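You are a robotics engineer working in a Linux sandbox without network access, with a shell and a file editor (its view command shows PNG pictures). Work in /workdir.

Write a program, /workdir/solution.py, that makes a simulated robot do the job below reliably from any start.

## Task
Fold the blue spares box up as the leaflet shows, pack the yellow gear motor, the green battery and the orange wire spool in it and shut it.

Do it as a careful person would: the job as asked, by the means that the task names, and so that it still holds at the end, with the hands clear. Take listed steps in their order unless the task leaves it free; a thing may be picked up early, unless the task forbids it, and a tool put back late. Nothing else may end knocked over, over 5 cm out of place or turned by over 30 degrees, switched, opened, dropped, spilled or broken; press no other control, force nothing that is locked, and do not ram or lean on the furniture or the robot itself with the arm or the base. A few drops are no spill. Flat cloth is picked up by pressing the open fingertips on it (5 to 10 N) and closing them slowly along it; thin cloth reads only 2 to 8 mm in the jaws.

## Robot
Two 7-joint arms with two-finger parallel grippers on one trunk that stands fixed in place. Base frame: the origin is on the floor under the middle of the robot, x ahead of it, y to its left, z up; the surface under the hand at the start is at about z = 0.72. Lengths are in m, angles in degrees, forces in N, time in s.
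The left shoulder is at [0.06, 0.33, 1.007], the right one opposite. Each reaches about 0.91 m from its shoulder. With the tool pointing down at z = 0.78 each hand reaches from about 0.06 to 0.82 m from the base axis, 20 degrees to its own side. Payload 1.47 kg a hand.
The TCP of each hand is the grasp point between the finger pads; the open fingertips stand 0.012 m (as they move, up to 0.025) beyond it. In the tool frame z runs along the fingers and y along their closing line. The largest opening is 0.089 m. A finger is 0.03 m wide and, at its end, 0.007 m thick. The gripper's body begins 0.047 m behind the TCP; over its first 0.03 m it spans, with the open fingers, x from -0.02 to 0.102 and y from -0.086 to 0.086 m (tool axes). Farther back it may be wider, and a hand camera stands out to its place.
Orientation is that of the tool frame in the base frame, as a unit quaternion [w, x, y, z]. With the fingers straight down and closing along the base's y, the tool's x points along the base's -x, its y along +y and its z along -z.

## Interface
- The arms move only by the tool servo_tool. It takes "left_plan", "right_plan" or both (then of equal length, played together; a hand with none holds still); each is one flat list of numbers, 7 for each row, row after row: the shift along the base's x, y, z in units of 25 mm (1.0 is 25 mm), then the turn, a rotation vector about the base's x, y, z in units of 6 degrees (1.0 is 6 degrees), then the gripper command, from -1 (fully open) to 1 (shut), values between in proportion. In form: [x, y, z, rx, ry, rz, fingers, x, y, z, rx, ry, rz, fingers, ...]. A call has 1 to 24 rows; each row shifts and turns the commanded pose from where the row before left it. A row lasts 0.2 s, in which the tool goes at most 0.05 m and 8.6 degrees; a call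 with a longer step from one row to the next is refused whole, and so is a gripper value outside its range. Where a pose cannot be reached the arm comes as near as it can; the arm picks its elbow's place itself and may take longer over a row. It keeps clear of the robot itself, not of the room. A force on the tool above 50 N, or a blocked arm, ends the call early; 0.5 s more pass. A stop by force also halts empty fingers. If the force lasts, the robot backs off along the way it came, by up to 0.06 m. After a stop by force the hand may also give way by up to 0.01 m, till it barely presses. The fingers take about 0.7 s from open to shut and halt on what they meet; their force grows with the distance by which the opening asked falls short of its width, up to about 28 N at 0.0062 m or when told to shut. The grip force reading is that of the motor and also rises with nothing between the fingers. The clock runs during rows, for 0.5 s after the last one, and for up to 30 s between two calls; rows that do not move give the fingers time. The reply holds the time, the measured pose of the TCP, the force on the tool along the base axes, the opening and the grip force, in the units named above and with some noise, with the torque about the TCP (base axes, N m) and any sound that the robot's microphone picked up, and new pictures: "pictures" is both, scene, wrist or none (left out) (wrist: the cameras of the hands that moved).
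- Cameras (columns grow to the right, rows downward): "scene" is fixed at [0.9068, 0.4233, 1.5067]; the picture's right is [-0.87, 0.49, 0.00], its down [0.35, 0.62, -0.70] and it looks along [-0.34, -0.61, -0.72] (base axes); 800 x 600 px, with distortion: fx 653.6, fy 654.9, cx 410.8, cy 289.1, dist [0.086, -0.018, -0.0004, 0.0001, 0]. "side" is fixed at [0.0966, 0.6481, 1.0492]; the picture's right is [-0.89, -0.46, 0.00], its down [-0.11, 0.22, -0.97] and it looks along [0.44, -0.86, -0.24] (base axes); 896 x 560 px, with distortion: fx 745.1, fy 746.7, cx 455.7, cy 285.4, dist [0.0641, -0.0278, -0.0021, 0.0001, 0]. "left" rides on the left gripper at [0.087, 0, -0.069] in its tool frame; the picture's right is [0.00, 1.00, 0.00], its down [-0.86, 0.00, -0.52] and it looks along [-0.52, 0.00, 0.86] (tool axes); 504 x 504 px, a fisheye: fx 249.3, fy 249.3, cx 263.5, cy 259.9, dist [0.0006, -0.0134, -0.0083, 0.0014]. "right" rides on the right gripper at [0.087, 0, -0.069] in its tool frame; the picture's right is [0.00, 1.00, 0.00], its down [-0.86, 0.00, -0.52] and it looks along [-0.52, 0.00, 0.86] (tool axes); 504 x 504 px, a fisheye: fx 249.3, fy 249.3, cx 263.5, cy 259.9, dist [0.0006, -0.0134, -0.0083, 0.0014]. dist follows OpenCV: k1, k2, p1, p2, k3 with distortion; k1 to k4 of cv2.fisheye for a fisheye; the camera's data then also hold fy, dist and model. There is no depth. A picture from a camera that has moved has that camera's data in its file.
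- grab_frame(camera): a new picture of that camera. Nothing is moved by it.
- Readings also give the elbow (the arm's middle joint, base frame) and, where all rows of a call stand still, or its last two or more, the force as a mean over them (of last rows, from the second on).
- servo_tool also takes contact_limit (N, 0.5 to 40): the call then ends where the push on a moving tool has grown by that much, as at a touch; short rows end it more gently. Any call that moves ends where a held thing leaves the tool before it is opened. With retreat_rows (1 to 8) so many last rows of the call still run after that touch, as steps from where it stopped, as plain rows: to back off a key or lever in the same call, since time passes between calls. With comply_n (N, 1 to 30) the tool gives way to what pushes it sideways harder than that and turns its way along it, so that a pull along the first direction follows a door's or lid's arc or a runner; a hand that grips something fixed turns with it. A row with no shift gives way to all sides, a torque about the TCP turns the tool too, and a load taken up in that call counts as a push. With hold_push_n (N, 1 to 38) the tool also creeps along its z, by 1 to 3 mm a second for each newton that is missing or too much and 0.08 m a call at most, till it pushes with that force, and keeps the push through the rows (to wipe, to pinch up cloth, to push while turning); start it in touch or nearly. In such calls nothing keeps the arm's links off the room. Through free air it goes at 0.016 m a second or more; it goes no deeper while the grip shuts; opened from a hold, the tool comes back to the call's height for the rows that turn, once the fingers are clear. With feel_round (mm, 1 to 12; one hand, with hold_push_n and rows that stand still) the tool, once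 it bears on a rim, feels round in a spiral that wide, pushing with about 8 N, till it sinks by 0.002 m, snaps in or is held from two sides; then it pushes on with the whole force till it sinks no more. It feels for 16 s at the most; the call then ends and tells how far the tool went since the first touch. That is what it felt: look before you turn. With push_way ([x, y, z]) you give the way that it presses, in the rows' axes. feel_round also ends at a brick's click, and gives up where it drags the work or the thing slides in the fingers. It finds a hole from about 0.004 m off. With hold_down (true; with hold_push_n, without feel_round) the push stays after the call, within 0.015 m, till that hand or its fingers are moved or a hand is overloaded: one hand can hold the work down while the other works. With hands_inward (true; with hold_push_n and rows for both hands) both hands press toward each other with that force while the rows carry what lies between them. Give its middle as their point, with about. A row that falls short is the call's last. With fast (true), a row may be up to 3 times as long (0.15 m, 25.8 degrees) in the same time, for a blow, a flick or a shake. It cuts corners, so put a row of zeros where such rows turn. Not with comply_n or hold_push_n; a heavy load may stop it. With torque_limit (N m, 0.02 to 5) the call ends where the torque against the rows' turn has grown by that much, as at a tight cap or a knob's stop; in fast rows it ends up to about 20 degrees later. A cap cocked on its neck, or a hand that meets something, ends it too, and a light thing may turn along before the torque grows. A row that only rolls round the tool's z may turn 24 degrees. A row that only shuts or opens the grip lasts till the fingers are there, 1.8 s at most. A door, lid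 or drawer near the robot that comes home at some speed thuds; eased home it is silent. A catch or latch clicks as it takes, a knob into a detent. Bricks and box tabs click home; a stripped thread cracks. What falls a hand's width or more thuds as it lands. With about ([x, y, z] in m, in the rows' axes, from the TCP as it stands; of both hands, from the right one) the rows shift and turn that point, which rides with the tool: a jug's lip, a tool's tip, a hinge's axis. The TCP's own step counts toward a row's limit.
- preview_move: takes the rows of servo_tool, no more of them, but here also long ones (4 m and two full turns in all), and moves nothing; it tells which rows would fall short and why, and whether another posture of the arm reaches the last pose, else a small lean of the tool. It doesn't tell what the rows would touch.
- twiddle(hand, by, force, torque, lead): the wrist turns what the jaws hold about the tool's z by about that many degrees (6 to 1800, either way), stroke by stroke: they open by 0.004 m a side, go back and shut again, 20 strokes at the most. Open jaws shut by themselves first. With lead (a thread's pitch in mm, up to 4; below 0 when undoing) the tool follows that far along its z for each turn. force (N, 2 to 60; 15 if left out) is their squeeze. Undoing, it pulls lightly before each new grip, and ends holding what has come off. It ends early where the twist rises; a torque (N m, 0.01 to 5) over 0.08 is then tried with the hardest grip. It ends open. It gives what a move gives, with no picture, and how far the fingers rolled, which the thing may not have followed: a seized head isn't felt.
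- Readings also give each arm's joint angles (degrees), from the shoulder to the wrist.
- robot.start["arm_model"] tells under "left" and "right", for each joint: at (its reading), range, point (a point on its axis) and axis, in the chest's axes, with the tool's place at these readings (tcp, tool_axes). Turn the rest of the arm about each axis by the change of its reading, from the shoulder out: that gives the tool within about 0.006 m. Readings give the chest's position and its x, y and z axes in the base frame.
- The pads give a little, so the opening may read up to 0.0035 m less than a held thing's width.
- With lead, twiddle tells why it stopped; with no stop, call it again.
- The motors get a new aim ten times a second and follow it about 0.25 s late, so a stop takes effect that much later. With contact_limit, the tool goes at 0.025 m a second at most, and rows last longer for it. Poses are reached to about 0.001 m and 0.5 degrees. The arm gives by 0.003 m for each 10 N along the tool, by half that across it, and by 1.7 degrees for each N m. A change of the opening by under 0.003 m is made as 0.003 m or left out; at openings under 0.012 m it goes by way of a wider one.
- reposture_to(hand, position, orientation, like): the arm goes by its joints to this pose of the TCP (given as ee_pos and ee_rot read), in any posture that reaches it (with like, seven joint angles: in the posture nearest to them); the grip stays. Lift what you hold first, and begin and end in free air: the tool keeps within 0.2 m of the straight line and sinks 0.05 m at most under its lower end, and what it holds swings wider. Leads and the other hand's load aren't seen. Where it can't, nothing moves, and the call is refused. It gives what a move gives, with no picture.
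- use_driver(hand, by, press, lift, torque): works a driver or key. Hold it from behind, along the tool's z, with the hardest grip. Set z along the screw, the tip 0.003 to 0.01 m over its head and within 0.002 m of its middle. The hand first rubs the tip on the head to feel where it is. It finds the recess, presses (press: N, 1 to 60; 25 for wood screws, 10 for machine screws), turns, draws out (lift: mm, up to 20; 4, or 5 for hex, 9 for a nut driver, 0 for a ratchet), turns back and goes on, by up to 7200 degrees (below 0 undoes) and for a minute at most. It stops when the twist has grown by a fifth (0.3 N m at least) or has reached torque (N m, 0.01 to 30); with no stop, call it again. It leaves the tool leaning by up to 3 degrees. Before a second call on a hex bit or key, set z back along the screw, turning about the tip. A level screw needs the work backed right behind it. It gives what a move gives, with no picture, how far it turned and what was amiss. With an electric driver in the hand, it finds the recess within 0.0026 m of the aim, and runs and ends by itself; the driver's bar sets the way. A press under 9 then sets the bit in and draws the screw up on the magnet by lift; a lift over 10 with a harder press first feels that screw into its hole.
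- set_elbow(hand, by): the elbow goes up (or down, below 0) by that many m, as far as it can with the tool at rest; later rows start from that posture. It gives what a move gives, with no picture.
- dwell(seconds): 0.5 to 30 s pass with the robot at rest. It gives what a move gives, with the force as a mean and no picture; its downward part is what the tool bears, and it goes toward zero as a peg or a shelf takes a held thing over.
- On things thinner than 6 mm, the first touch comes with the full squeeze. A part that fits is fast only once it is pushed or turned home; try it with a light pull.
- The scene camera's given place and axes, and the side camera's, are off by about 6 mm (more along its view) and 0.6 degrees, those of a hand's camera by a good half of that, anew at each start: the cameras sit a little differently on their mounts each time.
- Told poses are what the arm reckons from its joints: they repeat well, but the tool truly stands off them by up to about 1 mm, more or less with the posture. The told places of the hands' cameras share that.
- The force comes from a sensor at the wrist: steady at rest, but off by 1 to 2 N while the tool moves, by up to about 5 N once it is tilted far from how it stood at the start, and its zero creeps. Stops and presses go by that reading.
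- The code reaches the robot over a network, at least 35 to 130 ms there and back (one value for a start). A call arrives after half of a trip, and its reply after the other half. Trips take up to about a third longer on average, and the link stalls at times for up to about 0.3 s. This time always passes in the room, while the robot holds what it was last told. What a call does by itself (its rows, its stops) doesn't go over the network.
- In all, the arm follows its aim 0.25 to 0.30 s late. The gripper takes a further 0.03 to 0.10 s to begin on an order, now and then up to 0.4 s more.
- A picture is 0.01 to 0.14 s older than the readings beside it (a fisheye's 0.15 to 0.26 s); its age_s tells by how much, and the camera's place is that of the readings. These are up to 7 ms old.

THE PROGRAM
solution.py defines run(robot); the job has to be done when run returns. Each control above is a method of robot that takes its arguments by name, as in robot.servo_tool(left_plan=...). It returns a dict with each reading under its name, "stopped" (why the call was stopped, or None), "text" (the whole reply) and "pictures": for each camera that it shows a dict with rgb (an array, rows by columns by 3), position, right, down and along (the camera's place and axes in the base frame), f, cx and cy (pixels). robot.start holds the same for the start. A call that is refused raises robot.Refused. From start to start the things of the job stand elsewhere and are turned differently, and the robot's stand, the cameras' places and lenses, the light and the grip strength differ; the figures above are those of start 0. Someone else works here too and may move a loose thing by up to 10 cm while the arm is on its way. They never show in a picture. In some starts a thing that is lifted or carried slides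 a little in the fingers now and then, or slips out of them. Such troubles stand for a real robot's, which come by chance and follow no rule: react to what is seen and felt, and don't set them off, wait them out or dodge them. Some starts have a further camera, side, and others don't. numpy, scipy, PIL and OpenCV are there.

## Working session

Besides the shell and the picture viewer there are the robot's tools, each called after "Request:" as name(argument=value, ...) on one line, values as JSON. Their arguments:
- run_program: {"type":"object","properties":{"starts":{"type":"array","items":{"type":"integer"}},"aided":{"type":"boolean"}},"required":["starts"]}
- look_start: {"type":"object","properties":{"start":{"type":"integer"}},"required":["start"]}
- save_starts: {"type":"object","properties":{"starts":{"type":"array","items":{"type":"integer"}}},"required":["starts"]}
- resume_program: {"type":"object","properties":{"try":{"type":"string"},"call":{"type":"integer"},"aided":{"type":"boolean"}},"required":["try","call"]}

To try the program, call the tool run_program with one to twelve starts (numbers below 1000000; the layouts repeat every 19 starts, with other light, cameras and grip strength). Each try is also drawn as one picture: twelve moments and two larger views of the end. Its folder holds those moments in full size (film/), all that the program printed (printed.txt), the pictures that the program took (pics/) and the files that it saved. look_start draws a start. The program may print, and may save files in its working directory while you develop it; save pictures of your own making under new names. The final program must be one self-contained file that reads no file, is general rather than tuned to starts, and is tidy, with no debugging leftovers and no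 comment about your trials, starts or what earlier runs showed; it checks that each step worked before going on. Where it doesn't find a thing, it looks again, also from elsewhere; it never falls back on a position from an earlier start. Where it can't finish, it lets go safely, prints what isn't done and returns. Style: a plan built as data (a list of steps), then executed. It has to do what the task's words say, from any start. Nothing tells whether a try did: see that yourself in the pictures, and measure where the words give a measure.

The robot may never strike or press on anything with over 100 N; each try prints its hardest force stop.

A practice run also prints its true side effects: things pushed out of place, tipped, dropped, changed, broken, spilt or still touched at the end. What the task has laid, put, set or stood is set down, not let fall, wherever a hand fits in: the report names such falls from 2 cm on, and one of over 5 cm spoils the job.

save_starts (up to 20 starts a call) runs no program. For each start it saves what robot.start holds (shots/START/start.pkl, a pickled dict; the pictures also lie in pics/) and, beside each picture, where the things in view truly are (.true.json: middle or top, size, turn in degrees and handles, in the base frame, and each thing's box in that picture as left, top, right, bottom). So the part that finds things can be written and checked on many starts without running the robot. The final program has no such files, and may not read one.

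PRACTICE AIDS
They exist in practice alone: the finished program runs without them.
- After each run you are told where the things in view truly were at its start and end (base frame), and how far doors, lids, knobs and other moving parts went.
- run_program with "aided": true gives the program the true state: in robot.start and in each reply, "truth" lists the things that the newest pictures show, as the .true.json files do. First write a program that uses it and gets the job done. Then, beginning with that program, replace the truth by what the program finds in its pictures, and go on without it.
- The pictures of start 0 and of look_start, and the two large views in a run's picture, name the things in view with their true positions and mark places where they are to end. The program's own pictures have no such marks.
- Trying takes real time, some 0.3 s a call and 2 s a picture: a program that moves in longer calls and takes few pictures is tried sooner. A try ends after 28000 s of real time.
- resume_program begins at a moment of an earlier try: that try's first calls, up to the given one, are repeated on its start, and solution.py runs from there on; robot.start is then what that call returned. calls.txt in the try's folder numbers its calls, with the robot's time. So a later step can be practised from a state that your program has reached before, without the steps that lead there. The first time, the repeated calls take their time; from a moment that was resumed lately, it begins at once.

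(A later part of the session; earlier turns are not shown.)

```bash
cd /workdir && cp -r src src_058 && wc -l src/*.py && cat src/a_geometry.py src/d_arms.py src/e_choosing.py
```

```text
   84 src/a_geometry.py
   79 src/b_blank.py
  289 src/c_vision.py
  163 src/d_arms.py
  138 src/e_choosing.py
  220 src/f_job.py
  269 src/g_folding.py
  142 src/h_packing.py
   88 src/i_plan.py
 1472 total
"""Fold the blue spares box, pack the three parts into it and shut it.

Lengths are in mm and angles in degrees. A pose is a 4x4 matrix; a hand's pose is that of the
middle of its shut fingertips, with z along the fingers and x toward its camera.
"""
import itertools
import re
from contextlib import suppress
from dataclasses import dataclass, field
from functools import partial

import cv2
import numpy as np
from scipy import ndimage
from scipy.spatial.transform import Rotation


class Setback(Exception):
    """A step did not go as it should."""


# ---------------------------------------------------------------- geometry

X, Y, Z = np.eye(3)
SAME = np.eye(4)
MIRROR_X = np.diag([-1.0, 1, 1, 1])
MIRROR_Y = np.diag([1.0, -1, 1, 1])
HALF_TURN = MIRROR_X @ MIRROR_Y
inv = np.linalg.inv


def cos(degrees):
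    return np.cos(np.radians(degrees))


def sin(degrees):
    return np.sin(np.radians(degrees))


def bearing(x, y):
    return np.degrees(np.arctan2(y, x))


def wrap(degrees):
    return (degrees + 180) % 360 - 180


def norm(v):
    return np.linalg.norm(v, axis=-1)


def unit(v):
    return v / (norm(v)[..., None] + 1e-12)


def dot(a, b):
    return (a * b).sum(-1)


def shift(x=0.0, y=0.0, z=0.0):
    pose = np.eye(4)
    pose[:3, 3] = x, y, z
    return pose


def turn(axis, degrees=1.0, about=(0, 0, 0)):
    pose = np.eye(4)
    pose[:3, :3] = Rotation.from_rotvec(np.multiply(axis, degrees), degrees=True).as_matrix()
    pose[:3, 3] = about - pose[:3, :3] @ about
    return pose


def carry(pose, points):
    """The points moved by a pose, or by each of a stack of poses."""
    return points @ np.swapaxes(pose[..., :3, :3], -1, -2) + pose[..., None, :3, 3]


def tool(at, camera=0, lean=0, toward=0, corner=0):
    """Fingers down with the camera on the bearing `camera` and the wrist leaning `toward` a bearing.

    The point of the fingertips that is `corner` along the tool's x lies `at` the given place.
    """
    down = np.diag([1.0, -1, -1, 1])
    return shift(*at) @ turn(Z, toward) @ turn(Y, lean) @ turn(Z, camera - toward) @ down @ shift(-corner)


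# ---------------------------------------------------------------- the arms

SHOULDER = {'left': np.array([60.0, 330, 1007]), 'right': np.array([60.0, -330, 1007])}
OTHER = {'left': 'right', 'right': 'left'}
TIP = 24.3
WIDE = 88.8
UPPER_ARM, FOREARM, WRIST_OFFSET, HAND_LENGTH = 297.7, 351.2, 76.0, 247.0 + TIP

# Balls (x, y, z, radius) that cover a shut hand, in its own frame.
HAND_BALLS = np.array([
    (0, 0, -16, 16), (0, 0, -48, 26), (0, 27, -74, 26), (0, -27, -74, 26), (0, 18, -108, 36),
    (0, -18, -108, 36), (-45, 0, -115, 22), (-45, 0, -140, 22), (94, 0, -105, 32), (65, 0, -140, 28),
    (0, 0, -145, 50), (0, 0, -190, 48), (0, 0, -235, 48), (0, 0, -275, 50)], float)
ARM_RADII = np.r_[HAND_BALLS[:, 3], 55, 50, 50, 50, 50, 55, 62, 62]


def nearest_side(point):
    return min(SHOULDER, key=lambda side: norm(point - SHOULDER[side]))


def posture(side, poses):
    """Elbow-up postures for a stack of poses: joint angles, reach to spare and the covering balls' centres."""
    along, camera = poses[..., :3, 2], poses[..., :3, 0]
    flange = poses[..., :3, 3] - HAND_LENGTH * along - SHOULDER[side]
    forearm = unit(flange)
    for _ in range(4):
        outward = unit(forearm - dot(forearm, along)[..., None] * along)
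        wrist = flange - WRIST_OFFSET * outward
        ahead, span = unit(wrist * (1, 1, 0)), norm(wrist)
        slope = bearing(wrist[..., 2], dot(wrist, ahead))
        upper, lower = (slope + sign * np.degrees(np.arccos(np.clip((a * a + span ** 2 - b * b) / (2 * a * span), -1, 1)))
                        for sign, a, b in ((-1, UPPER_ARM, FOREARM), (1, FOREARM, UPPER_ARM)))
        pitch = lower + 12.75
        forearm = sin(pitch)[..., None] * ahead + cos(pitch)[..., None] * Z
    elbow = UPPER_ARM * (sin(upper)[..., None] * ahead + cos(upper)[..., None] * Z)
    level, bend = np.cross(Z, ahead), unit(np.cross(forearm, along))
    sign = 1 if side == 'right' else -1
    joints = np.stack([
        sign * bearing(ahead[..., 0], ahead[..., 1]), upper - 10.16, 0 * span, pitch - upper + 10.16,
        sign * bearing(dot(level, bend), dot(np.cross(level, bend), forearm)),
        np.degrees(np.arccos(np.clip(dot(forearm, along), -1, 1))),
        sign * bearing(dot(outward, camera), dot(np.cross(outward, camera), along))], -1)
    links = [wrist - back * forearm for back in (0, 60, 120, 180, 240, 300)] + [elbow, 0.7 * elbow]
    balls = np.concatenate([carry(poses, HAND_BALLS[:, :3]), np.stack(links, -2) + SHOULDER[side]], -2)
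    return joints, UPPER_ARM + FOREARM - span, balls


class Hand:
    """One arm. Its poses and forces are given in `frame`; `roll` tells how the hand is turned over."""

    def __init__(self, rig, side):
        self.rig, self.side = rig, side
        self.frame = self.roll = SAME
        self.zero = np.zeros(3)
        self.gap = self.opening()
        self.aim = self.held_at = self.measured()
        self.relief = None    # the opening and the poses by which the hand lets go of what it holds

    def use(self, frame=SAME, flipped=False):
        self.frame, self.roll = frame, roll_for(frame, flipped)

    def reading(self, name):
        return np.array(self.rig.reply[f'{self.side}_{name}'], float)

    def opening(self):
        return 1000 * float(self.reading('finger_gap'))

    def measured(self):
        pose = shift(*1000 * self.reading('ee_pos'))
        pose[:3, :3] = Rotation.from_quat(np.roll(self.reading('ee_rot'), -1)).as_matrix()
        return pose @ shift(z=TIP)

    def local(self, pose):
        return inv(self.frame) @ pose @ self.roll

    def point(self, corner=0):
        """Where the fingertips' point at `corner` along the tool's x is."""
        return (self.local(self.measured()) @ shift(corner))[:3, 3]

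    def push(self):
        name = 'mean force' if f'{self.side}_mean force' in self.rig.reply else 'ft_force'
        return self.reading(name)

    def tare(self):
        self.zero = self.push()

    def force(self):
        return (self.push() - self.zero) @ self.frame[:3, :3]

    def move(self, *poses, step=40, rest=0, gap=None, **options):
        """Go through the poses in straight lines. Tells whether a touch ended the way early."""
        self.gap = self.gap if gap is None else gap
        grip = 1 - 2 * self.gap / WIDE
        rows, aims, last = [], [], self.aim @ shift(z=-TIP)
        for pose in poses:
            goal = self.frame @ pose @ self.roll @ shift(z=-TIP)
            way = goal[:3, 3] - last[:3, 3]
            spin = Rotation.from_matrix(goal[:3, :3] @ last[:3, :3].T).as_rotvec(degrees=True)
            count = int(max(norm(way) / step, norm(spin) / 8) + 0.999) or 1
            for _ in range(count):
                last = shift(*way / count) @ turn(spin, 1 / count, last[:3, 3]) @ last
                rows.append([*way / count / 25, *spin / count / 6, grip])
                aims.append(last)
        rows += [[0] * 6 + [grip]] * rest
        aims += [last] * rest
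        for first in range(0, len(rows), 24):
            plan = [float(value) for row in rows[first:first + 24] for value in row]
            stopped = self.rig.call('servo_tool', **{self.side + '_plan': plan}, **options)['stopped']
            self.aim = self.measured() if stopped else aims[first:first + 24][-1] @ shift(z=TIP)
            if stopped and 'contact_limit' in options:
                return True
            if stopped:
                raise Setback(f'the {self.side} arm was stopped: {stopped}')
        return False

    def nudge(self, x=0, y=0, z=0, **options):
        return self.move(shift(x, y, z) @ self.local(self.aim), **options)

    def swing(self, goal):
        centre = goal @ shift(z=-TIP)
        stopped = self.rig.call('reposture_to', hand=self.side, position=(centre[:3, 3] / 1000).tolist(),
                                orientation=np.roll(Rotation.from_matrix(goal[:3, :3]).as_quat(), 1).tolist(),
                                like=posture(self.side, goal)[0].tolist())['stopped']
        self.aim = self.measured()
        if stopped:
            raise Setback(f'the {self.side} arm was stopped: {stopped}')

    def fly(self, pose):
        """Go through free air to a pose, in the elbow-up posture; if there is no way, from higher up and nearer the shoulder."""
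        goal = self.frame @ pose @ self.roll
        try:
            self.swing(goal)
        except Setback:
            home = 70 * unit((SHOULDER[self.side] + 250 * X - self.aim[:3, 3]) * (1, 1, 0))
            self.move(self.local(shift(*home[:2], np.clip(980 - self.aim[2, 3], 0, 70)) @ self.aim), step=25)
            self.swing(goal)


def roll_for(frame, flipped):
    """The hand is the same turned by half a turn or mirrored, but for the side that its camera is on."""
    return (MIRROR_Y if np.linalg.det(frame) < 0 else SAME) @ (HALF_TURN if flipped else SAME)


class Rig:
    """The robot, with its last reply and its two hands."""

    def __init__(self, robot):
        self.robot, self.reply = robot, robot.start
        self.clicks = 0
        self.hands = {side: Hand(self, side) for side in SHOULDER}

    def call(self, control, **arguments):
        try:
            self.reply = getattr(self.robot, control)(**arguments)
        except self.robot.Refused as reason:
            raise Setback(f'{control} was refused: {reason}') from None
        self.clicks += sum(line.count('click') for line in re.findall('heard:.*', self.reply['text']))
        return self.reply

    def wait(self, seconds):
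        self.call('dwell', seconds=seconds)


# ---------------------------------------------------------------- choosing hands and places

@dataclass
class Step:
    """A step of the plan. It is done in one of its `frames` on the box, which may be mirrored."""
    name: str
    work: object
    frames: list
    way: list                                    # poses that the working hand passes
    hold: tuple = None                           # x, y and force with which the other hand holds the box down
    assist: list = None                          # poses that the other hand passes toward the end
    folds: dict = field(default_factory=dict)    # for each crease, the angle that it should keep and how far it may fall short
    meanwhile: dict = field(default_factory=dict)  # angles that other creases take while the step is done
    clicks: int = 0                              # how many tabs have to click home
    may_flip: bool = True                        # whether the working hand may have its camera on the other side
    part: str = None                             # what the working hand has to fetch

    def result(self, shape):
        return {**shape, **{name: angles[0] for name, angles in self.folds.items()}}


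def above(pose, shape):
    return shift(z=max(0, hover_height(shape) - pose[2, 3])) @ pose


def comfort(room, side, poses):
    """How easily an arm takes each run of poses (1 with ease, 0 barely), and where its balls then are."""
    joints, spare, balls = posture(side, poses)
    elbow, pitch, roll = (joints[..., k] for k in (3, 5, 6))
    margins = [spare / 45, (170 - elbow) / 20, (pitch - 10) / 20, (168 - abs(roll)) / 20, (180 - abs(roll - roll[..., :1])) / 20,
               (room.clearance(balls[..., 0, :], room.free) - 8) / 12,
               (room.clearance(balls, room.open) - ARM_RADII)[..., 1:].min(-1) / 25,
               (balls[..., :len(HAND_BALLS), 0] - HAND_BALLS[:, 3] - 120).min(-1) / 30,
               (balls[..., 1] - ARM_RADII - room.wall).min(-1) / 40]
    return np.min(margins, (0, -1)), balls


def least_gap(first, second):
    """Between an arm in some poses and the other arm in some poses, given by their balls."""
    radii = [np.tile(np.float32(ARM_RADII + 10 * (ARM_RADII > 49)), balls.shape[-3]) for balls in (first, second)]
    a, b = (np.float32(balls.reshape(*balls.shape[:-3], len(sizes), 3)) for balls, sizes in zip((first, second), radii))
    squares = dot(a, a)[..., None] + dot(b, b)[..., None, :] - 2 * a @ np.swapaxes(b, -1, -2)
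    return (np.sqrt(np.maximum(squares, 0)) - radii[0][:, None] - radii[1]).min((-1, -2))


def stands(step, shape, frame):
    """The poses in which a leaning hand can hold the box down without touching its walls."""
    poses = np.array([tool((*step.hold[:2], CARD + 2 * abs(sin(camera))), toward + camera, 30, toward, 15 * cos(camera))
                      for toward in range(0, 360, 45) for camera in range(0, 360, 90)])
    walls = np.concatenate([folded({**state, **step.meanwhile}, np.r_[RIM[:, :3], FACES]) for state in (shape, step.result(shape))])
    balls = carry(frame @ poses @ roll_for(frame, False), HAND_BALLS[:, :3])
    gaps = (norm(balls[:, :, None] - walls[walls[:, 2] > 8]).min(-1, initial=999) - HAND_BALLS[:, 3]).min(-1)
    return poses[gaps >= min(-3, gaps.max())]


def choices(step, shape, room, places):
    """Each way of doing a step, with its merit, its best stand and whether its assisting hand is flipped at each place."""
    for index, frame in enumerate(step.frames):
        at = (places @ frame)[:, None]
        rolls = np.array([roll_for(frame, flipped) for flipped in (False, True)])
        way = np.array([above(step.way[0], shape), above(step.way[-1], step.result(shape)), *step.way])
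        holds = stands(step, shape, frame) if step.hold else None
        for side in SHOULDER:
            if step.hold:
                hold_ease, hold_balls = comfort(room, OTHER[side], (at @ holds @ rolls[0])[:, :, None])
            if step.assist:
                help_ease, help_balls = comfort(room, OTHER[side], at[:, None] @ np.array(step.assist) @ rolls[:, None])
            for flipped, roll in enumerate(rolls[:1 + step.may_flip]):
                merit, balls = comfort(room, side, at @ way @ roll)
                stand = helper_flipped = [None] * len(places)
                if room.parts.get(step.part) is not None:
                    spot = room.parts[step.part]
                    merit = np.minimum(merit, posture(side, tool(spot))[1] / 45)
                if step.hold:
                    ease = np.minimum(hold_ease, merit[:, None] + 0.1 * np.minimum(hold_ease, 2))
                    rows, columns = np.nonzero(ease > 0)
                    ease[rows, columns] = np.minimum(ease[rows, columns], least_gap(balls[rows], hold_balls[rows, columns]) / 25 + 0.4)
                    merit, stand = np.minimum(merit, ease.max(1)), holds[ease.argmax(1)]
                if step.assist:
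                    ease = np.minimum(help_ease, least_gap(balls[:, None, -1 if step.hold else 2:], help_balls) / 25 + 0.8)
                    merit, helper_flipped = np.minimum(merit, ease.max(1)), ease.argmax(1)
                yield (index, side, flipped), merit, stand, helper_flipped


def merits(steps, shape, room, places, every=1):
    """How well the steps, or every so many of them, can be done at each place."""
    shapes = list(itertools.accumulate(steps, lambda before, step: step.result(before), initial=shape))
    return np.clip([np.max([merit for _, merit, _, _ in choices(step, before, room, places)], 0)
                    for step, before in list(zip(steps, shapes))[::every]], -1, 1)


def plan_slide(steps, shape, room, place, grips):
    """The grip and the places along the way that slide the box to where the steps go best, or None if it is there."""
    offsets = [20 * np.arange(min(0, (low - now) // 20), max(0, (high - now) // 20) + 1)
               for now, low, high in zip(place[:2, 3], (room.edge + 60, -150), (620, 450))]
    places = np.array([[shift(x, y) for y in offsets[1]] for x in offsets[0]])[:, :, None] \
        @ place @ np.array([turn(Z, 7.5 * k) for k in range(48)])
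    start = (np.abs(offsets[0]).argmin(), np.abs(offsets[1]).argmin(), 0)
    rim = folded(shape, RIM[::4])
    clear, resting = (np.array([room.clearance(carry(row, rim), plan).min(-1) for row in places]) for plan in (room.open, room.free))
    toll = np.where(clear > min(0, clear[start]) - 4, 1 + np.maximum(0, 5 - clear / 4) ** 2, np.inf)
    lengths = norm(np.moveaxis(np.indices((3, 3, 3)) - 1, 0, -1))

    def around(costs):
        return np.pad(np.pad(costs, ((0, 0), (0, 0), (1, 1)), 'wrap'), ((1, 1), (1, 1), (0, 0)), constant_values=np.inf)

    routes = {}
    for (index, grip), side, flipped in itertools.product(enumerate(grips), SHOULDER, (0, 1)):
        poses = (places @ grip @ roll_for(grip, flipped))[..., None, :, :]
        if comfort(room, side, poses[start])[0] > 0:
            ease = np.array([comfort(room, side, row)[0] for row in poses])
            price = np.where(ease > 0, toll + 4 * np.maximum(0, 1 - ease), np.inf)
            costs = np.full(toll.shape, np.inf)
            costs[start] = 0
            for _ in range(60):
                costs = np.minimum(costs, price + ndimage.grey_erosion(around(costs), structure=-lengths)[1:-1, 1:-1, 1:-1])
            routes[index, side, flipped] = costs
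    if not routes:
        return None
    cost = np.min(list(routes.values()), 0)
    nodes = np.argwhere((resting > 8) & np.isfinite(cost))
    nodes = np.r_[[start], nodes[((nodes - start) % 2 == 0).all(1)]]
    for every, count in ((4, 120), (1, 1)):
        table = merits(steps, shape, room, places[tuple(nodes.T)], every)
        effort = cost[tuple(nodes.T)]
        ranking = 1.5 * table[0] + table.min(0) + table.mean(0) - 0.001 * effort - 0.2 * (effort > 0)
        nodes = nodes[np.argsort(-ranking)[:count]]
    node = tuple(nodes[0])
    grip = min(routes, key=lambda key: routes[key][node])
    path, costs = [], around(routes[grip])
    while node != start:
        path.insert(0, places[node])
        i, j, k = node
        move = np.unravel_index((costs[i:i + 3, j:j + 3, k:k + 3] + lengths + 1e9 * (lengths == 0)).argmin(), (3, 3, 3))
        node = (i + move[0] - 1, j + move[1] - 1, (k + move[2] - 1) % 48)
    return (*grip, path) if path else None
```

```bash
cd /workdir && cat src/f_job.py src/g_folding.py
```

```text
# ---------------------------------------------------------------- the job

HOLD_DOWN = {'hold_down': True, 'push_way': [0, 0, -1]}


class Job:
    """What is known about the box, and the looks and moves that all steps share."""

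    def __init__(self, robot):
        self.rig = Rig(robot)
        self.hands = self.rig.hands
        self.cameras = {name: Camera() for name in ('scene', 'left', 'right')}
        self.place, self.shape, self.room = shift(450, 50, TABLE_HEIGHT), {}, None
        self.hover = hover_height(self.shape)
        self.packed = []

    def view(self, name):
        return View(self.cameras[name], self.rig.robot.grab_frame(camera=name)['pictures'][name])

    def middle(self):
        points = carry(self.place, folded(self.shape, RIM))
        return np.r_[(points.min(0) + points.max(0))[:2] / 2, self.place[2, 3]]

    def withdraw(self, hand):
        """Let go and rise clear of the box."""
        hand.use()
        if hand.relief:
            gap, poses, hand.relief = *hand.relief, None
            if gap:
                hand.move(rest=3, gap=gap)
            hand.move(*poses, step=10)
        rise = self.place[2, 3] + self.hover - hand.measured()[2, 3]
        if rise > 5:
            hand.nudge(z=rise, step=30, rest=1)
        hand.aim = hand.measured()

    def park(self, hand, away=330):
        """Wait beside the box, looking at it. A wall may be close on the right."""
        self.withdraw(hand)
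        x, y, table = self.middle()
        sign = np.sign(SHOULDER[hand.side][1])
        pose = tool((np.clip(x - 20, 330, 420), np.clip(y + sign * away, -310, 580), table + 250), 0, 22, sign * 90)
        if norm(hand.aim[:3, 3] - pose[:3, 3]) > 30:
            hand.fly(pose)

    def park_both(self, away=330):
        """One arm may have to wait till the other is out of its way."""
        for hand in 2 * list(self.hands.values()):
            with suppress(Setback):
                self.park(hand, away)

    def look_down(self, hand, spot, camera):
        """A picture from above a point of the table, with the hand's camera turned by so much from straight ahead."""
        shoulder = SHOULDER[hand.side]
        pose = tool(spot + max(215, self.hover) * Z, bearing(*(spot - shoulder)[:2]) + camera, corner=87)
        out = (pose[:3, 3] - shoulder) * (1, 1, 0)
        hand.use()
        hand.fly(shift(*-unit(out) * max(0, norm(out) - 590)) @ pose)
        hand.move(rest=1)
        return self.view(hand.side)

    def survey(self):
        """Find the flat blank, feel the table's height, set the cameras right by the blank and map the table."""
        for hand in self.hands.values():
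            hand.move(rest=1, gap=0)
        self.park_both()
        self.place = search([self.view(name) for name in self.cameras], {}, self.place[2, 3], range(0, 360, 5))
        self.park_both()
        views, middle = [self.view(name) for name in self.cameras], self.middle()
        for side, hand in self.hands.items():
            views += [self.look_down(hand, middle + y * Y, camera) for y, camera in ((0, -90), (-150, 0), (150, 0), (0, 90))]
            if side == nearest_side(middle):
                hand.move(tool(middle + 30 * Z, bearing(*hand.aim[:2, 0])), rest=2)
                if not hand.nudge(z=-55, step=3, contact_limit=4):
                    raise Setback('no table was felt under the blank')
                table = hand.point()[2] - CARD
            self.park(hand)
        self.place = search(views, {}, table, range(0, 360, 3))
        self.place = fit(views, self.place, {}, cameras=list(self.cameras.values()), reaches=(12, 8, 5, 3, 2, 2))[0]
        if not all(self.matches([view], self.place, {}, 0) for view in views) or not self.matches(views, self.place, {}, 1000):
            self.cameras = {name: Camera() for name in self.cameras}
            raise Setback('the pictures do not agree on where the blank lies')
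        self.room = Room(views, self.place)

    def matches(self, views, place, shape, least, reach=2):
        borne_out, gainsaid = agreement(views, place, shape, reach)
        return borne_out >= least and gainsaid <= 0.3 * borne_out + 15

    def guess_shape(self, views, place, step, smooth):
        """After a step its creases may stand at any angle; if it went smoothly, those that it aimed at are the likeliest."""
        aimed = step.result(self.shape)

        def likelihood(shape):
            surprise = sum(abs(shape[name] - angle) for name, angle in aimed.items())
            return sum(view.overlap(place, shape) for view in views) - 25 * smooth * surprise ** 0.5

        names = [name for name, (_, slack) in step.folds.items() if slack]
        scans = [np.linspace(-24 * ('ear' in name), 108, (45, 28, 10)[len(names) - 1]) for name in names]
        guesses = [{**aimed, **dict(zip(names, angles))} for angles in itertools.product(*scans)]
        return max(aimed, {**dict.fromkeys(aimed, 0), **self.shape}, *guesses, key=likelihood)

    def look(self, step=None, smooth=True):
        """From the sides: where the box is and, after a step, how its creases stand."""
        for away in (330, 420, 270):
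            self.park_both(away)
            self.rig.wait(0.5)
            views = [self.view(name) for name in self.cameras]
            for lost in (False, True):
                shape = step.result(self.shape) if step and smooth else self.shape
                place = search(views, shape, self.place[2, 3], range(0, 360, 4)) if lost else self.place
                place = fit(views, place, shape, reaches=(10, 6, 4))[0]
                shape = self.guess_shape(views, place, step, smooth) if step else shape
                place, shape = fit(views, place, shape, list(shape), reaches=(5, 3, 2, 2))
                if self.matches(views, place, shape, 120):
                    moved = [*(step.folds if step else ()), 'back wall', 'lid']
                    self.place = place
                    self.shape = {name: shape[name] if name in moved else self.shape[name] for name in shape}
                    self.hover = hover_height(self.shape)
                    return
        raise Setback('the box is not to be made out')

    def sight(self, hand):
        """See with a hand's own camera that nobody has moved the box."""
        views = [self.view(hand.side)]
        place, shape = fit(views, self.place, self.shape, list(self.shape), reaches=(8, 5, 3, 2))
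        if norm(place[:3, 3] - self.place[:3, 3]) > 13 or not self.matches(views, place, shape, 0, 8):
            raise Setback('the box is not where it was')

    def approach(self, hand, frame, flipped, pose, gap=0):
        """Fly to above a pose in a frame on the box."""
        hand.use(self.place @ frame, flipped)
        hand.fly(above(pose, self.shape))
        hand.move(rest=2, gap=gap)
        hand.tare()
        if not self.hands[OTHER[hand.side]].relief:
            self.sight(hand)

    def descend(self, hand, pose):
        """Down to a pose that should be free, slowly from the height of the walls on."""
        hand.move(shift(z=max(0, WALL + 12 - pose[2, 3])) @ pose, step=25)
        if hand.move(pose, step=5, contact_limit=6):
            raise Setback('something is in the way')

    def hold_down(self, hand, stand, newtons):
        """Press the box on the table, giving way to the sideways force that builds up. An arm far out may not bear it all."""
        self.descend(hand, shift(z=7) @ stand)
        if not hand.move(shift(z=-7) @ stand, step=2, contact_limit=3):
            raise Setback('the box was not felt under the holding hand')
        hand.relief = 0, [shift(z=newtons / 2.6 + 3) @ hand.aim]
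        for force in (newtons, 0.8 * newtons, 0.6 * newtons):
            with suppress(Setback):
                for share in (0.4, 0.75, 1, 1):
                    hand.nudge(*hand.force()[:2] / 1.6 * (share > 0.4), rest=3, hold_push_n=share * force, **HOLD_DOWN)
                hand.held_at = hand.measured()
                return
        raise Setback('the box cannot be held down')

    def follow(self, hand, holder):
        """Shift a hand's frame by as much as the box has slid under the holding hand."""
        hand.frame = shift(*(holder.measured() - holder.held_at)[:2, 3]) @ hand.frame
        holder.held_at = holder.measured()

    def pinch(self, hand, pose, thickness=CARD):
        """Shut the fingers on a wall."""
        self.descend(hand, pose)
        hand.relief = hand.gap, []
        hand.move(rest=5, gap=0)
        if hand.opening() > thickness + 5:
            raise Setback('the fingers did not shut on the wall')

    def slide(self, steps):
        """Take the box by a standing side and slide it to where the steps go best."""
        frames = [frame for name, frame in SIDES.items() if self.shape.get(name, 0) > 72]
        grip = shift(z=15 * bool(self.packed)) @ SIDE_GRIP
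        plan = plan_slide(steps, self.shape, self.room, self.place, [frame @ grip for frame in frames])
        if plan:
            index, side, flipped, path = plan
            hand = self.hands[side]
            self.park(self.hands[OTHER[side]], 900)
            self.approach(hand, frames[index], flipped, grip, 34)
            self.pinch(hand, grip)
            poses = [inv(hand.frame) @ place @ frames[index] @ grip for place in path]
            hand.move(*[shift(z=1.5) @ pose for pose in [grip] + poses], poses[-1], step=22, rest=1)
            self.place = path[-1]
            self.withdraw(hand)
            self.look()

    def attempt(self, step, later, failed):
        """One go at a step, if possible in a fair way that has not failed yet. `failed` takes note of the way."""
        def ways():
            return [(merit[0], key, stand[0], flipped[0]) for key, merit, stand, flipped in choices(step, self.shape, self.room, self.place[None])]

        if max(way[0] for way in ways()) < (0.45 if len(failed) < 2 else 0.9):
            self.slide([step] + later)
        _, key, stand, helper_flipped = max(ways(), key=lambda way: (min(way[0], 0.3), min(way[0], 1.5) - 0.5 * failed.count(way[1])))
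        failed.append(key)
        index, side, flipped = key
        frame, worker, helper = step.frames[index], self.hands[side], self.hands[OTHER[side]]
        self.hover = max(self.hover, hover_height(step.result(self.shape)))
        try:
            if step.hold:
                self.approach(helper, frame, False, stand)
                self.hold_down(helper, stand, step.hold[2])
            step.work(self, Crew(step, frame, worker, flipped, helper, helper_flipped))
        finally:
            for hand in (worker, helper):
                self.withdraw(hand)


@dataclass
class Crew:
    """Which hand does what in a step, and in which frame on the box."""
    step: Step
    frame: np.ndarray
    worker: Hand
    flipped: bool
    helper: Hand
    helper_flipped: bool


# ---------------------------------------------------------------- folding

def hinge(x, y, outward):
    """A frame on a crease, with x pointing out over its flap."""
    return shift(x, y) @ turn(Z, outward)


SIDES = {'right side': hinge(81.5, 0, 0), 'left side': MIRROR_X @ hinge(81.5, 0, 0)}
SIDE_GRIP = tool((0, 0, 18), 90)


def finger(out, up):
    """Upright shut fingers whose inner corner is at a place in a crease's frame."""
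    return tool((out, 0, up), 0, 1.5, 180, -15)


def behind_flap(angle, width, lever):
    """The fingers behind a flap that stands at an angle: first against its edge, then on its back."""
    c, s = cos(angle), sin(angle)
    if angle <= 90:
        return finger((width - 3) * c + 1.5 * s, max(4, 1.5 + width * s - (width - lever)))
    return finger(lever * c + 1.5 * s, 1.5 + lever * s - 1.5 * c)


def press_on_edge(hand, width, grip):
    """Slide the fingers inward along the table till they press on the edge of a flap with the force `grip`."""
    aim = np.array([width + 3.0, 0])
    for _ in range(10):
        hand.move(finger(*aim), step=3, rest=2)
        push, _, load = hand.force()
        if push > grip - 1.5:
            break
        aim += -min(3.5, (grip - push) / 1.5), np.clip((load - 1) / 3.5, -0.7, 1)
    if push < 1.5:
        raise Setback('the edge of the flap was not felt')


def drag_up(hand, width, push, angle, top):
    """Lift the pressed edge by friction from one angle to another, or till it slips off. Tells the angle reached."""
    touch, force = hand.point(-15)[::2], hand.force()[::2]
    angle = max(angle, np.degrees(np.arccos(min(1, (touch[0] + 3) / width))))
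    pivot = touch - width * np.array([cos(angle), sin(angle)])
    for count in range(30):
        if angle > top:
            break
        stride = 3 if count < 2 else 4 + width / 22
        wanted = max(push, 9) if count < 2 else np.interp(angle, (25, 50), (push, max(0.4 * push, min(push, 4))))
        heading = angle + np.degrees(stride / width / 2)
        out = np.array([cos(angle), sin(angle)])
        x, z = stride * np.array([-sin(heading), cos(heading)]) - out * np.clip((wanted - force @ out) / 2, -2, 2)
        hand.nudge(x, 0, z, step=stride / 2 + 0.1, rest=2)
        force = hand.force()[::2]
        if norm(force) < 1:
            break
        angle = bearing(*hand.point(-15)[::2] - pivot)
    return angle


def lift_edge(job, crew, width, push, top):
    """Raise a flap that lies on the table. A low first lift leaves its edge in the air, where the next gets a safer hold.

    The hand's frame is set right by where the table and the flat flap's edge are felt.
    """
    hand, reached = crew.worker, 0
    job.descend(hand, finger(width + 8, 6))
    hand.move(rest=2)
    hand.tare()
    if not hand.move(finger(width + 8, -6), step=2, contact_limit=4):
        raise Setback('no table was felt beside the flap')
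    hand.frame = hand.frame @ shift(z=hand.point(-15)[2])
    for count in range(4):
        press_on_edge(hand, width, max(push, 9))
        job.follow(hand, crew.helper)
        if count == 0 and all(job.shape.get(name, 0) < 10 for name in crew.step.folds):
            hand.frame = hand.frame @ shift(np.clip(hand.point(-15)[0] - width - 0.3, -4, 4))
        reached = max(reached, drag_up(hand, width, push, 0.3 * reached, top if reached > 20 else 0.6 * top))
        job.follow(hand, crew.helper)
        if reached > top:
            return reached
        hand.move(finger(width + 8, hand.point(-15)[2]), finger(width + 8, 1), step=12)
    raise Setback('the fingers slip off the edge of the flap')


def fold_flap(job, crew, width, push, lever, most):
    """Lift a flap and bend it over to the angle `most`, from where it springs back to six tenths of that."""
    hand, (crease, *_) = crew.worker, crew.step.folds
    job.approach(hand, crew.frame, crew.flipped, crew.step.way[0])
    angle = job.shape.get(crease, 0) - 12
    if angle < 15:
        angle = lift_edge(job, crew, width, push, 45)
    else:
        job.descend(hand, shift(6) @ behind_flap(angle, width, lever))

    def sweep(start, end, **guard):
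        way = [behind_flap(a, width, lever) for a in np.linspace(start, end, int(abs(end - start) / 8) + 2)]
        if hand.move(*way, rest=1, **guard):
            raise Setback('the flap is stuck')
        return end

    angle = sweep(angle, most + 3, contact_limit=24)
    for _ in range(5):
        job.follow(hand, crew.helper)
        corner = hand.point(-15)[::2] - (0, 1.5)
        short = most - bearing(*corner) - np.degrees(1.5 / norm(corner))
        if short < 1:
            break
        angle = sweep(angle, angle + min(8, 1.3 * short))
    job.rig.wait(7)
    sweep(angle, 0.5 * most)


def behind_ear(angle, off=0):
    """The fingers behind an ear, in a frame on its crease whose y points along the unfolded ear.

    They rise as the ear crosses the base, and so draw its lower edge clear of the slots.
    """
    return tool((turn(Z, angle) @ (16 + off, 30, np.interp(angle, (50, 120), (6, 15)), 1))[:3], 90, 3, 0)


def fold_ear(job, crew, most):
    hand = crew.worker
    job.approach(hand, crew.frame, crew.flipped, crew.step.way[0])
    job.descend(hand, behind_ear(-38, 7))
    if hand.move(*[behind_ear(angle) for angle in np.linspace(-38, most, 23)], rest=1, contact_limit=8):
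        raise Setback('the ear is caught')
    job.rig.wait(6)
    hand.move(*[behind_ear(angle) for angle in np.linspace(most, 80, 9)], behind_ear(80, 3))


def square_side(job, crew):
    """The ears push a side outward as they go in; held upright for a while, it stays so."""
    hand = crew.worker
    job.approach(hand, crew.frame, crew.flipped, SIDE_GRIP, 34)
    job.pinch(hand, shift(2) @ SIDE_GRIP)
    job.rig.wait(5)


ROLL = [(38, 60), (28, 60), (20, 58), (10, 58), (2, 62), (-6, 66), (-14, 63), (-22, 56), (-30, 50), (-42, 47), (-53, 46),
        (-60, 42), (-62, 33), (-60, 22), (-57, 12), (-54, 5)]
ROLL_AT = 42


def on_wall_top(out, up):
    return tool((out, ROLL_AT + 68, up), 90, 20, 90, 15)


def over_front(shape):
    """The way of the fingers that rolls the front wall on from where it was left half raised."""
    slant = np.clip(80 + shape['wall top'] + shape['inner wall'], 100, 175)
    out, up = -4 + 22 * cos(slant), 48 + 22 * sin(slant)
    return [(3, 30), (2.5, 45), (0, 51), (out, up)] + [corner for corner in ROLL if corner[0] < out - 4 and corner[1] <= up]


def lock_front(job, crew):
    """Roll the front wall over the ears, push its inner wall home, and press the tabs into their slots."""
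    hand, helper = crew.worker, crew.helper
    job.approach(hand, crew.frame, crew.flipped, crew.step.way[0])
    if job.shape.get('front wall', 0) < 35:
        lift_edge(job, crew, 89.3, 4.5, 58)
        way = ROLL
    else:
        job.descend(hand, finger(80, 28))
        way = over_front(job.shape)
    if hand.move(*[finger(*corner) for corner in way], step=4, rest=1, contact_limit=26) and hand.point(15)[2] > 20:
        raise Setback('the inner wall is caught')
    aim = np.array([-51.0, 4.5])
    for _ in range(15):
        hand.move(finger(*aim), step=2, rest=2)
        job.follow(hand, helper)
        (out, _, up), (push, _, load) = hand.point(15), hand.force()
        if out > -7.5 or push < -26:
            break
        aim += 3, np.clip((load + 0.1 * push) / 4, -1, 1.5 * (up < 13))
    if out < -11:
        raise Setback('the inner wall does not go home')
    hand.relief = 0, [hand.frame @ finger(out - 34, aim[1] + rise) @ hand.roll for rise in (4, 12)]
    hand.move(rest=8, hold_push_n=20, **HOLD_DOWN)
    if job.rig.clicks < crew.step.clicks:
        press_tabs(job, crew)


def press_tabs(job, crew):
    """While one hand keeps the inner wall home, the other presses on the wall's top."""
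    hand, helper = crew.worker, crew.helper
    job.park(helper)
    hand.relief = 0, [hand.frame @ shift(-6, 0, 10) @ inv(hand.frame) @ hand.aim]
    helper.use(hand.frame, crew.helper_flipped)
    out = hand.point(15)[0] + 3
    helper.fly(above(on_wall_top(out, 56), job.shape))
    helper.move(on_wall_top(out, 56), step=20, rest=2)
    helper.tare()
    helper.move(on_wall_top(out, 38), step=3, contact_limit=5)
    for _ in range(10):
        if job.rig.clicks >= crew.step.clicks or helper.force()[2] > 36:
            break
        helper.nudge(z=-2.5, rest=2)
    job.withdraw(helper)


BACK = hinge(0, 61.5, 90)


def under_lid(angle, radius, lean=42):
    """Leaning fingers behind the back wall and the lid, at an angle and a distance from the back wall's crease."""
    return tool((radius * cos(angle) + 1.5 * sin(angle), 0, 1.5 + radius * sin(angle)), 0, lean, 0, -15)


def on_front(tilt):
    """The fingers round the locked front wall, with the box tipped forward on its lower edge."""
    return turn(Y, -tilt, (-124.5, 0, 0)) @ tool((-119.7, 0, 20), 90)


def raising(length):
    """The way of the fingers that raise a lid of this length. They keep near its end while its edge rides on them."""
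    return [under_lid(*spot) for spot in ((5.5, 200, 35), (8, length - 14, 35), (30, length - 19), (45, length - 29),
                                          (58, length - 39), (70, 95), (78, 70), (85, 52), (96, 47))]


def fold_back(job, crew):
    """Tip the box till the fingers get under the lid, set it down again, and push the back wall upright."""
    hand, helper, way = crew.worker, crew.helper, crew.step.way
    job.approach(helper, crew.frame, crew.helper_flipped, on_front(0), 34)
    job.pinch(helper, on_front(0), 3 * CARD)
    job.approach(hand, crew.frame, crew.flipped, way[0])
    job.descend(hand, way[0])
    helper.move(on_front(5), on_front(10), step=2, rest=1)
    hand.relief = 0, [hand.frame @ pose @ hand.roll for pose in (way[4], under_lid(25, 200))]
    blocked = hand.move(way[1], step=5, contact_limit=10)
    helper.move(on_front(5), on_front(0), step=2)
    if blocked or hand.move(*way[2:], step=5, contact_limit=12) and hand.point(-15)[0] > 6:
        raise Setback('the back wall is stuck')
    job.rig.wait(4)
    hand.move(*way[-2:4:-1], step=10)


def on_lid(angle, radius):
    """Upright fingers on the inside of the lid."""
    return tool((radius * cos(angle), 0, CARD + radius * sin(angle)), 180, corner=15)


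def lay_back(job, crew):
    """Lay the lid on the table again, so that its flaps can be folded there."""
    hand = crew.worker
    angle = job.shape['back wall'] + job.shape['lid'] + 12
    job.approach(hand, crew.frame, crew.flipped, on_lid(angle, 140))
    hand.move(*[on_lid(a, 140) for a in np.linspace(angle, min(angle, 35), 6)], on_lid(8, 85), step=15)
    hand.move(on_lid(-3, 80), step=3, contact_limit=7)
    job.rig.wait(8)


def before_tuck(y, up, lean=6):
    """The helping fingers in front of the box, with their near corner at a place of the box's y."""
    return tool((y - 61.5, -22, up), 180, lean, 180, -15)


BACKSTOP = before_tuck(-57, 45, 30)


def backstop(job, crew):
    """Rest the helping hand on the front wall's outer edge, so that the box can be pushed from behind."""
    helper = crew.helper
    job.approach(helper, crew.frame, crew.helper_flipped, BACKSTOP)
    job.descend(helper, shift(z=11) @ BACKSTOP)
    if not helper.move(shift(z=-7) @ BACKSTOP, step=2, contact_limit=4):
        raise Setback('the front wall was not felt')
    helper.relief = 0, [helper.frame @ before_tuck(-100, 62, 30) @ helper.roll]
    helper.nudge(z=-5, rest=1)
```

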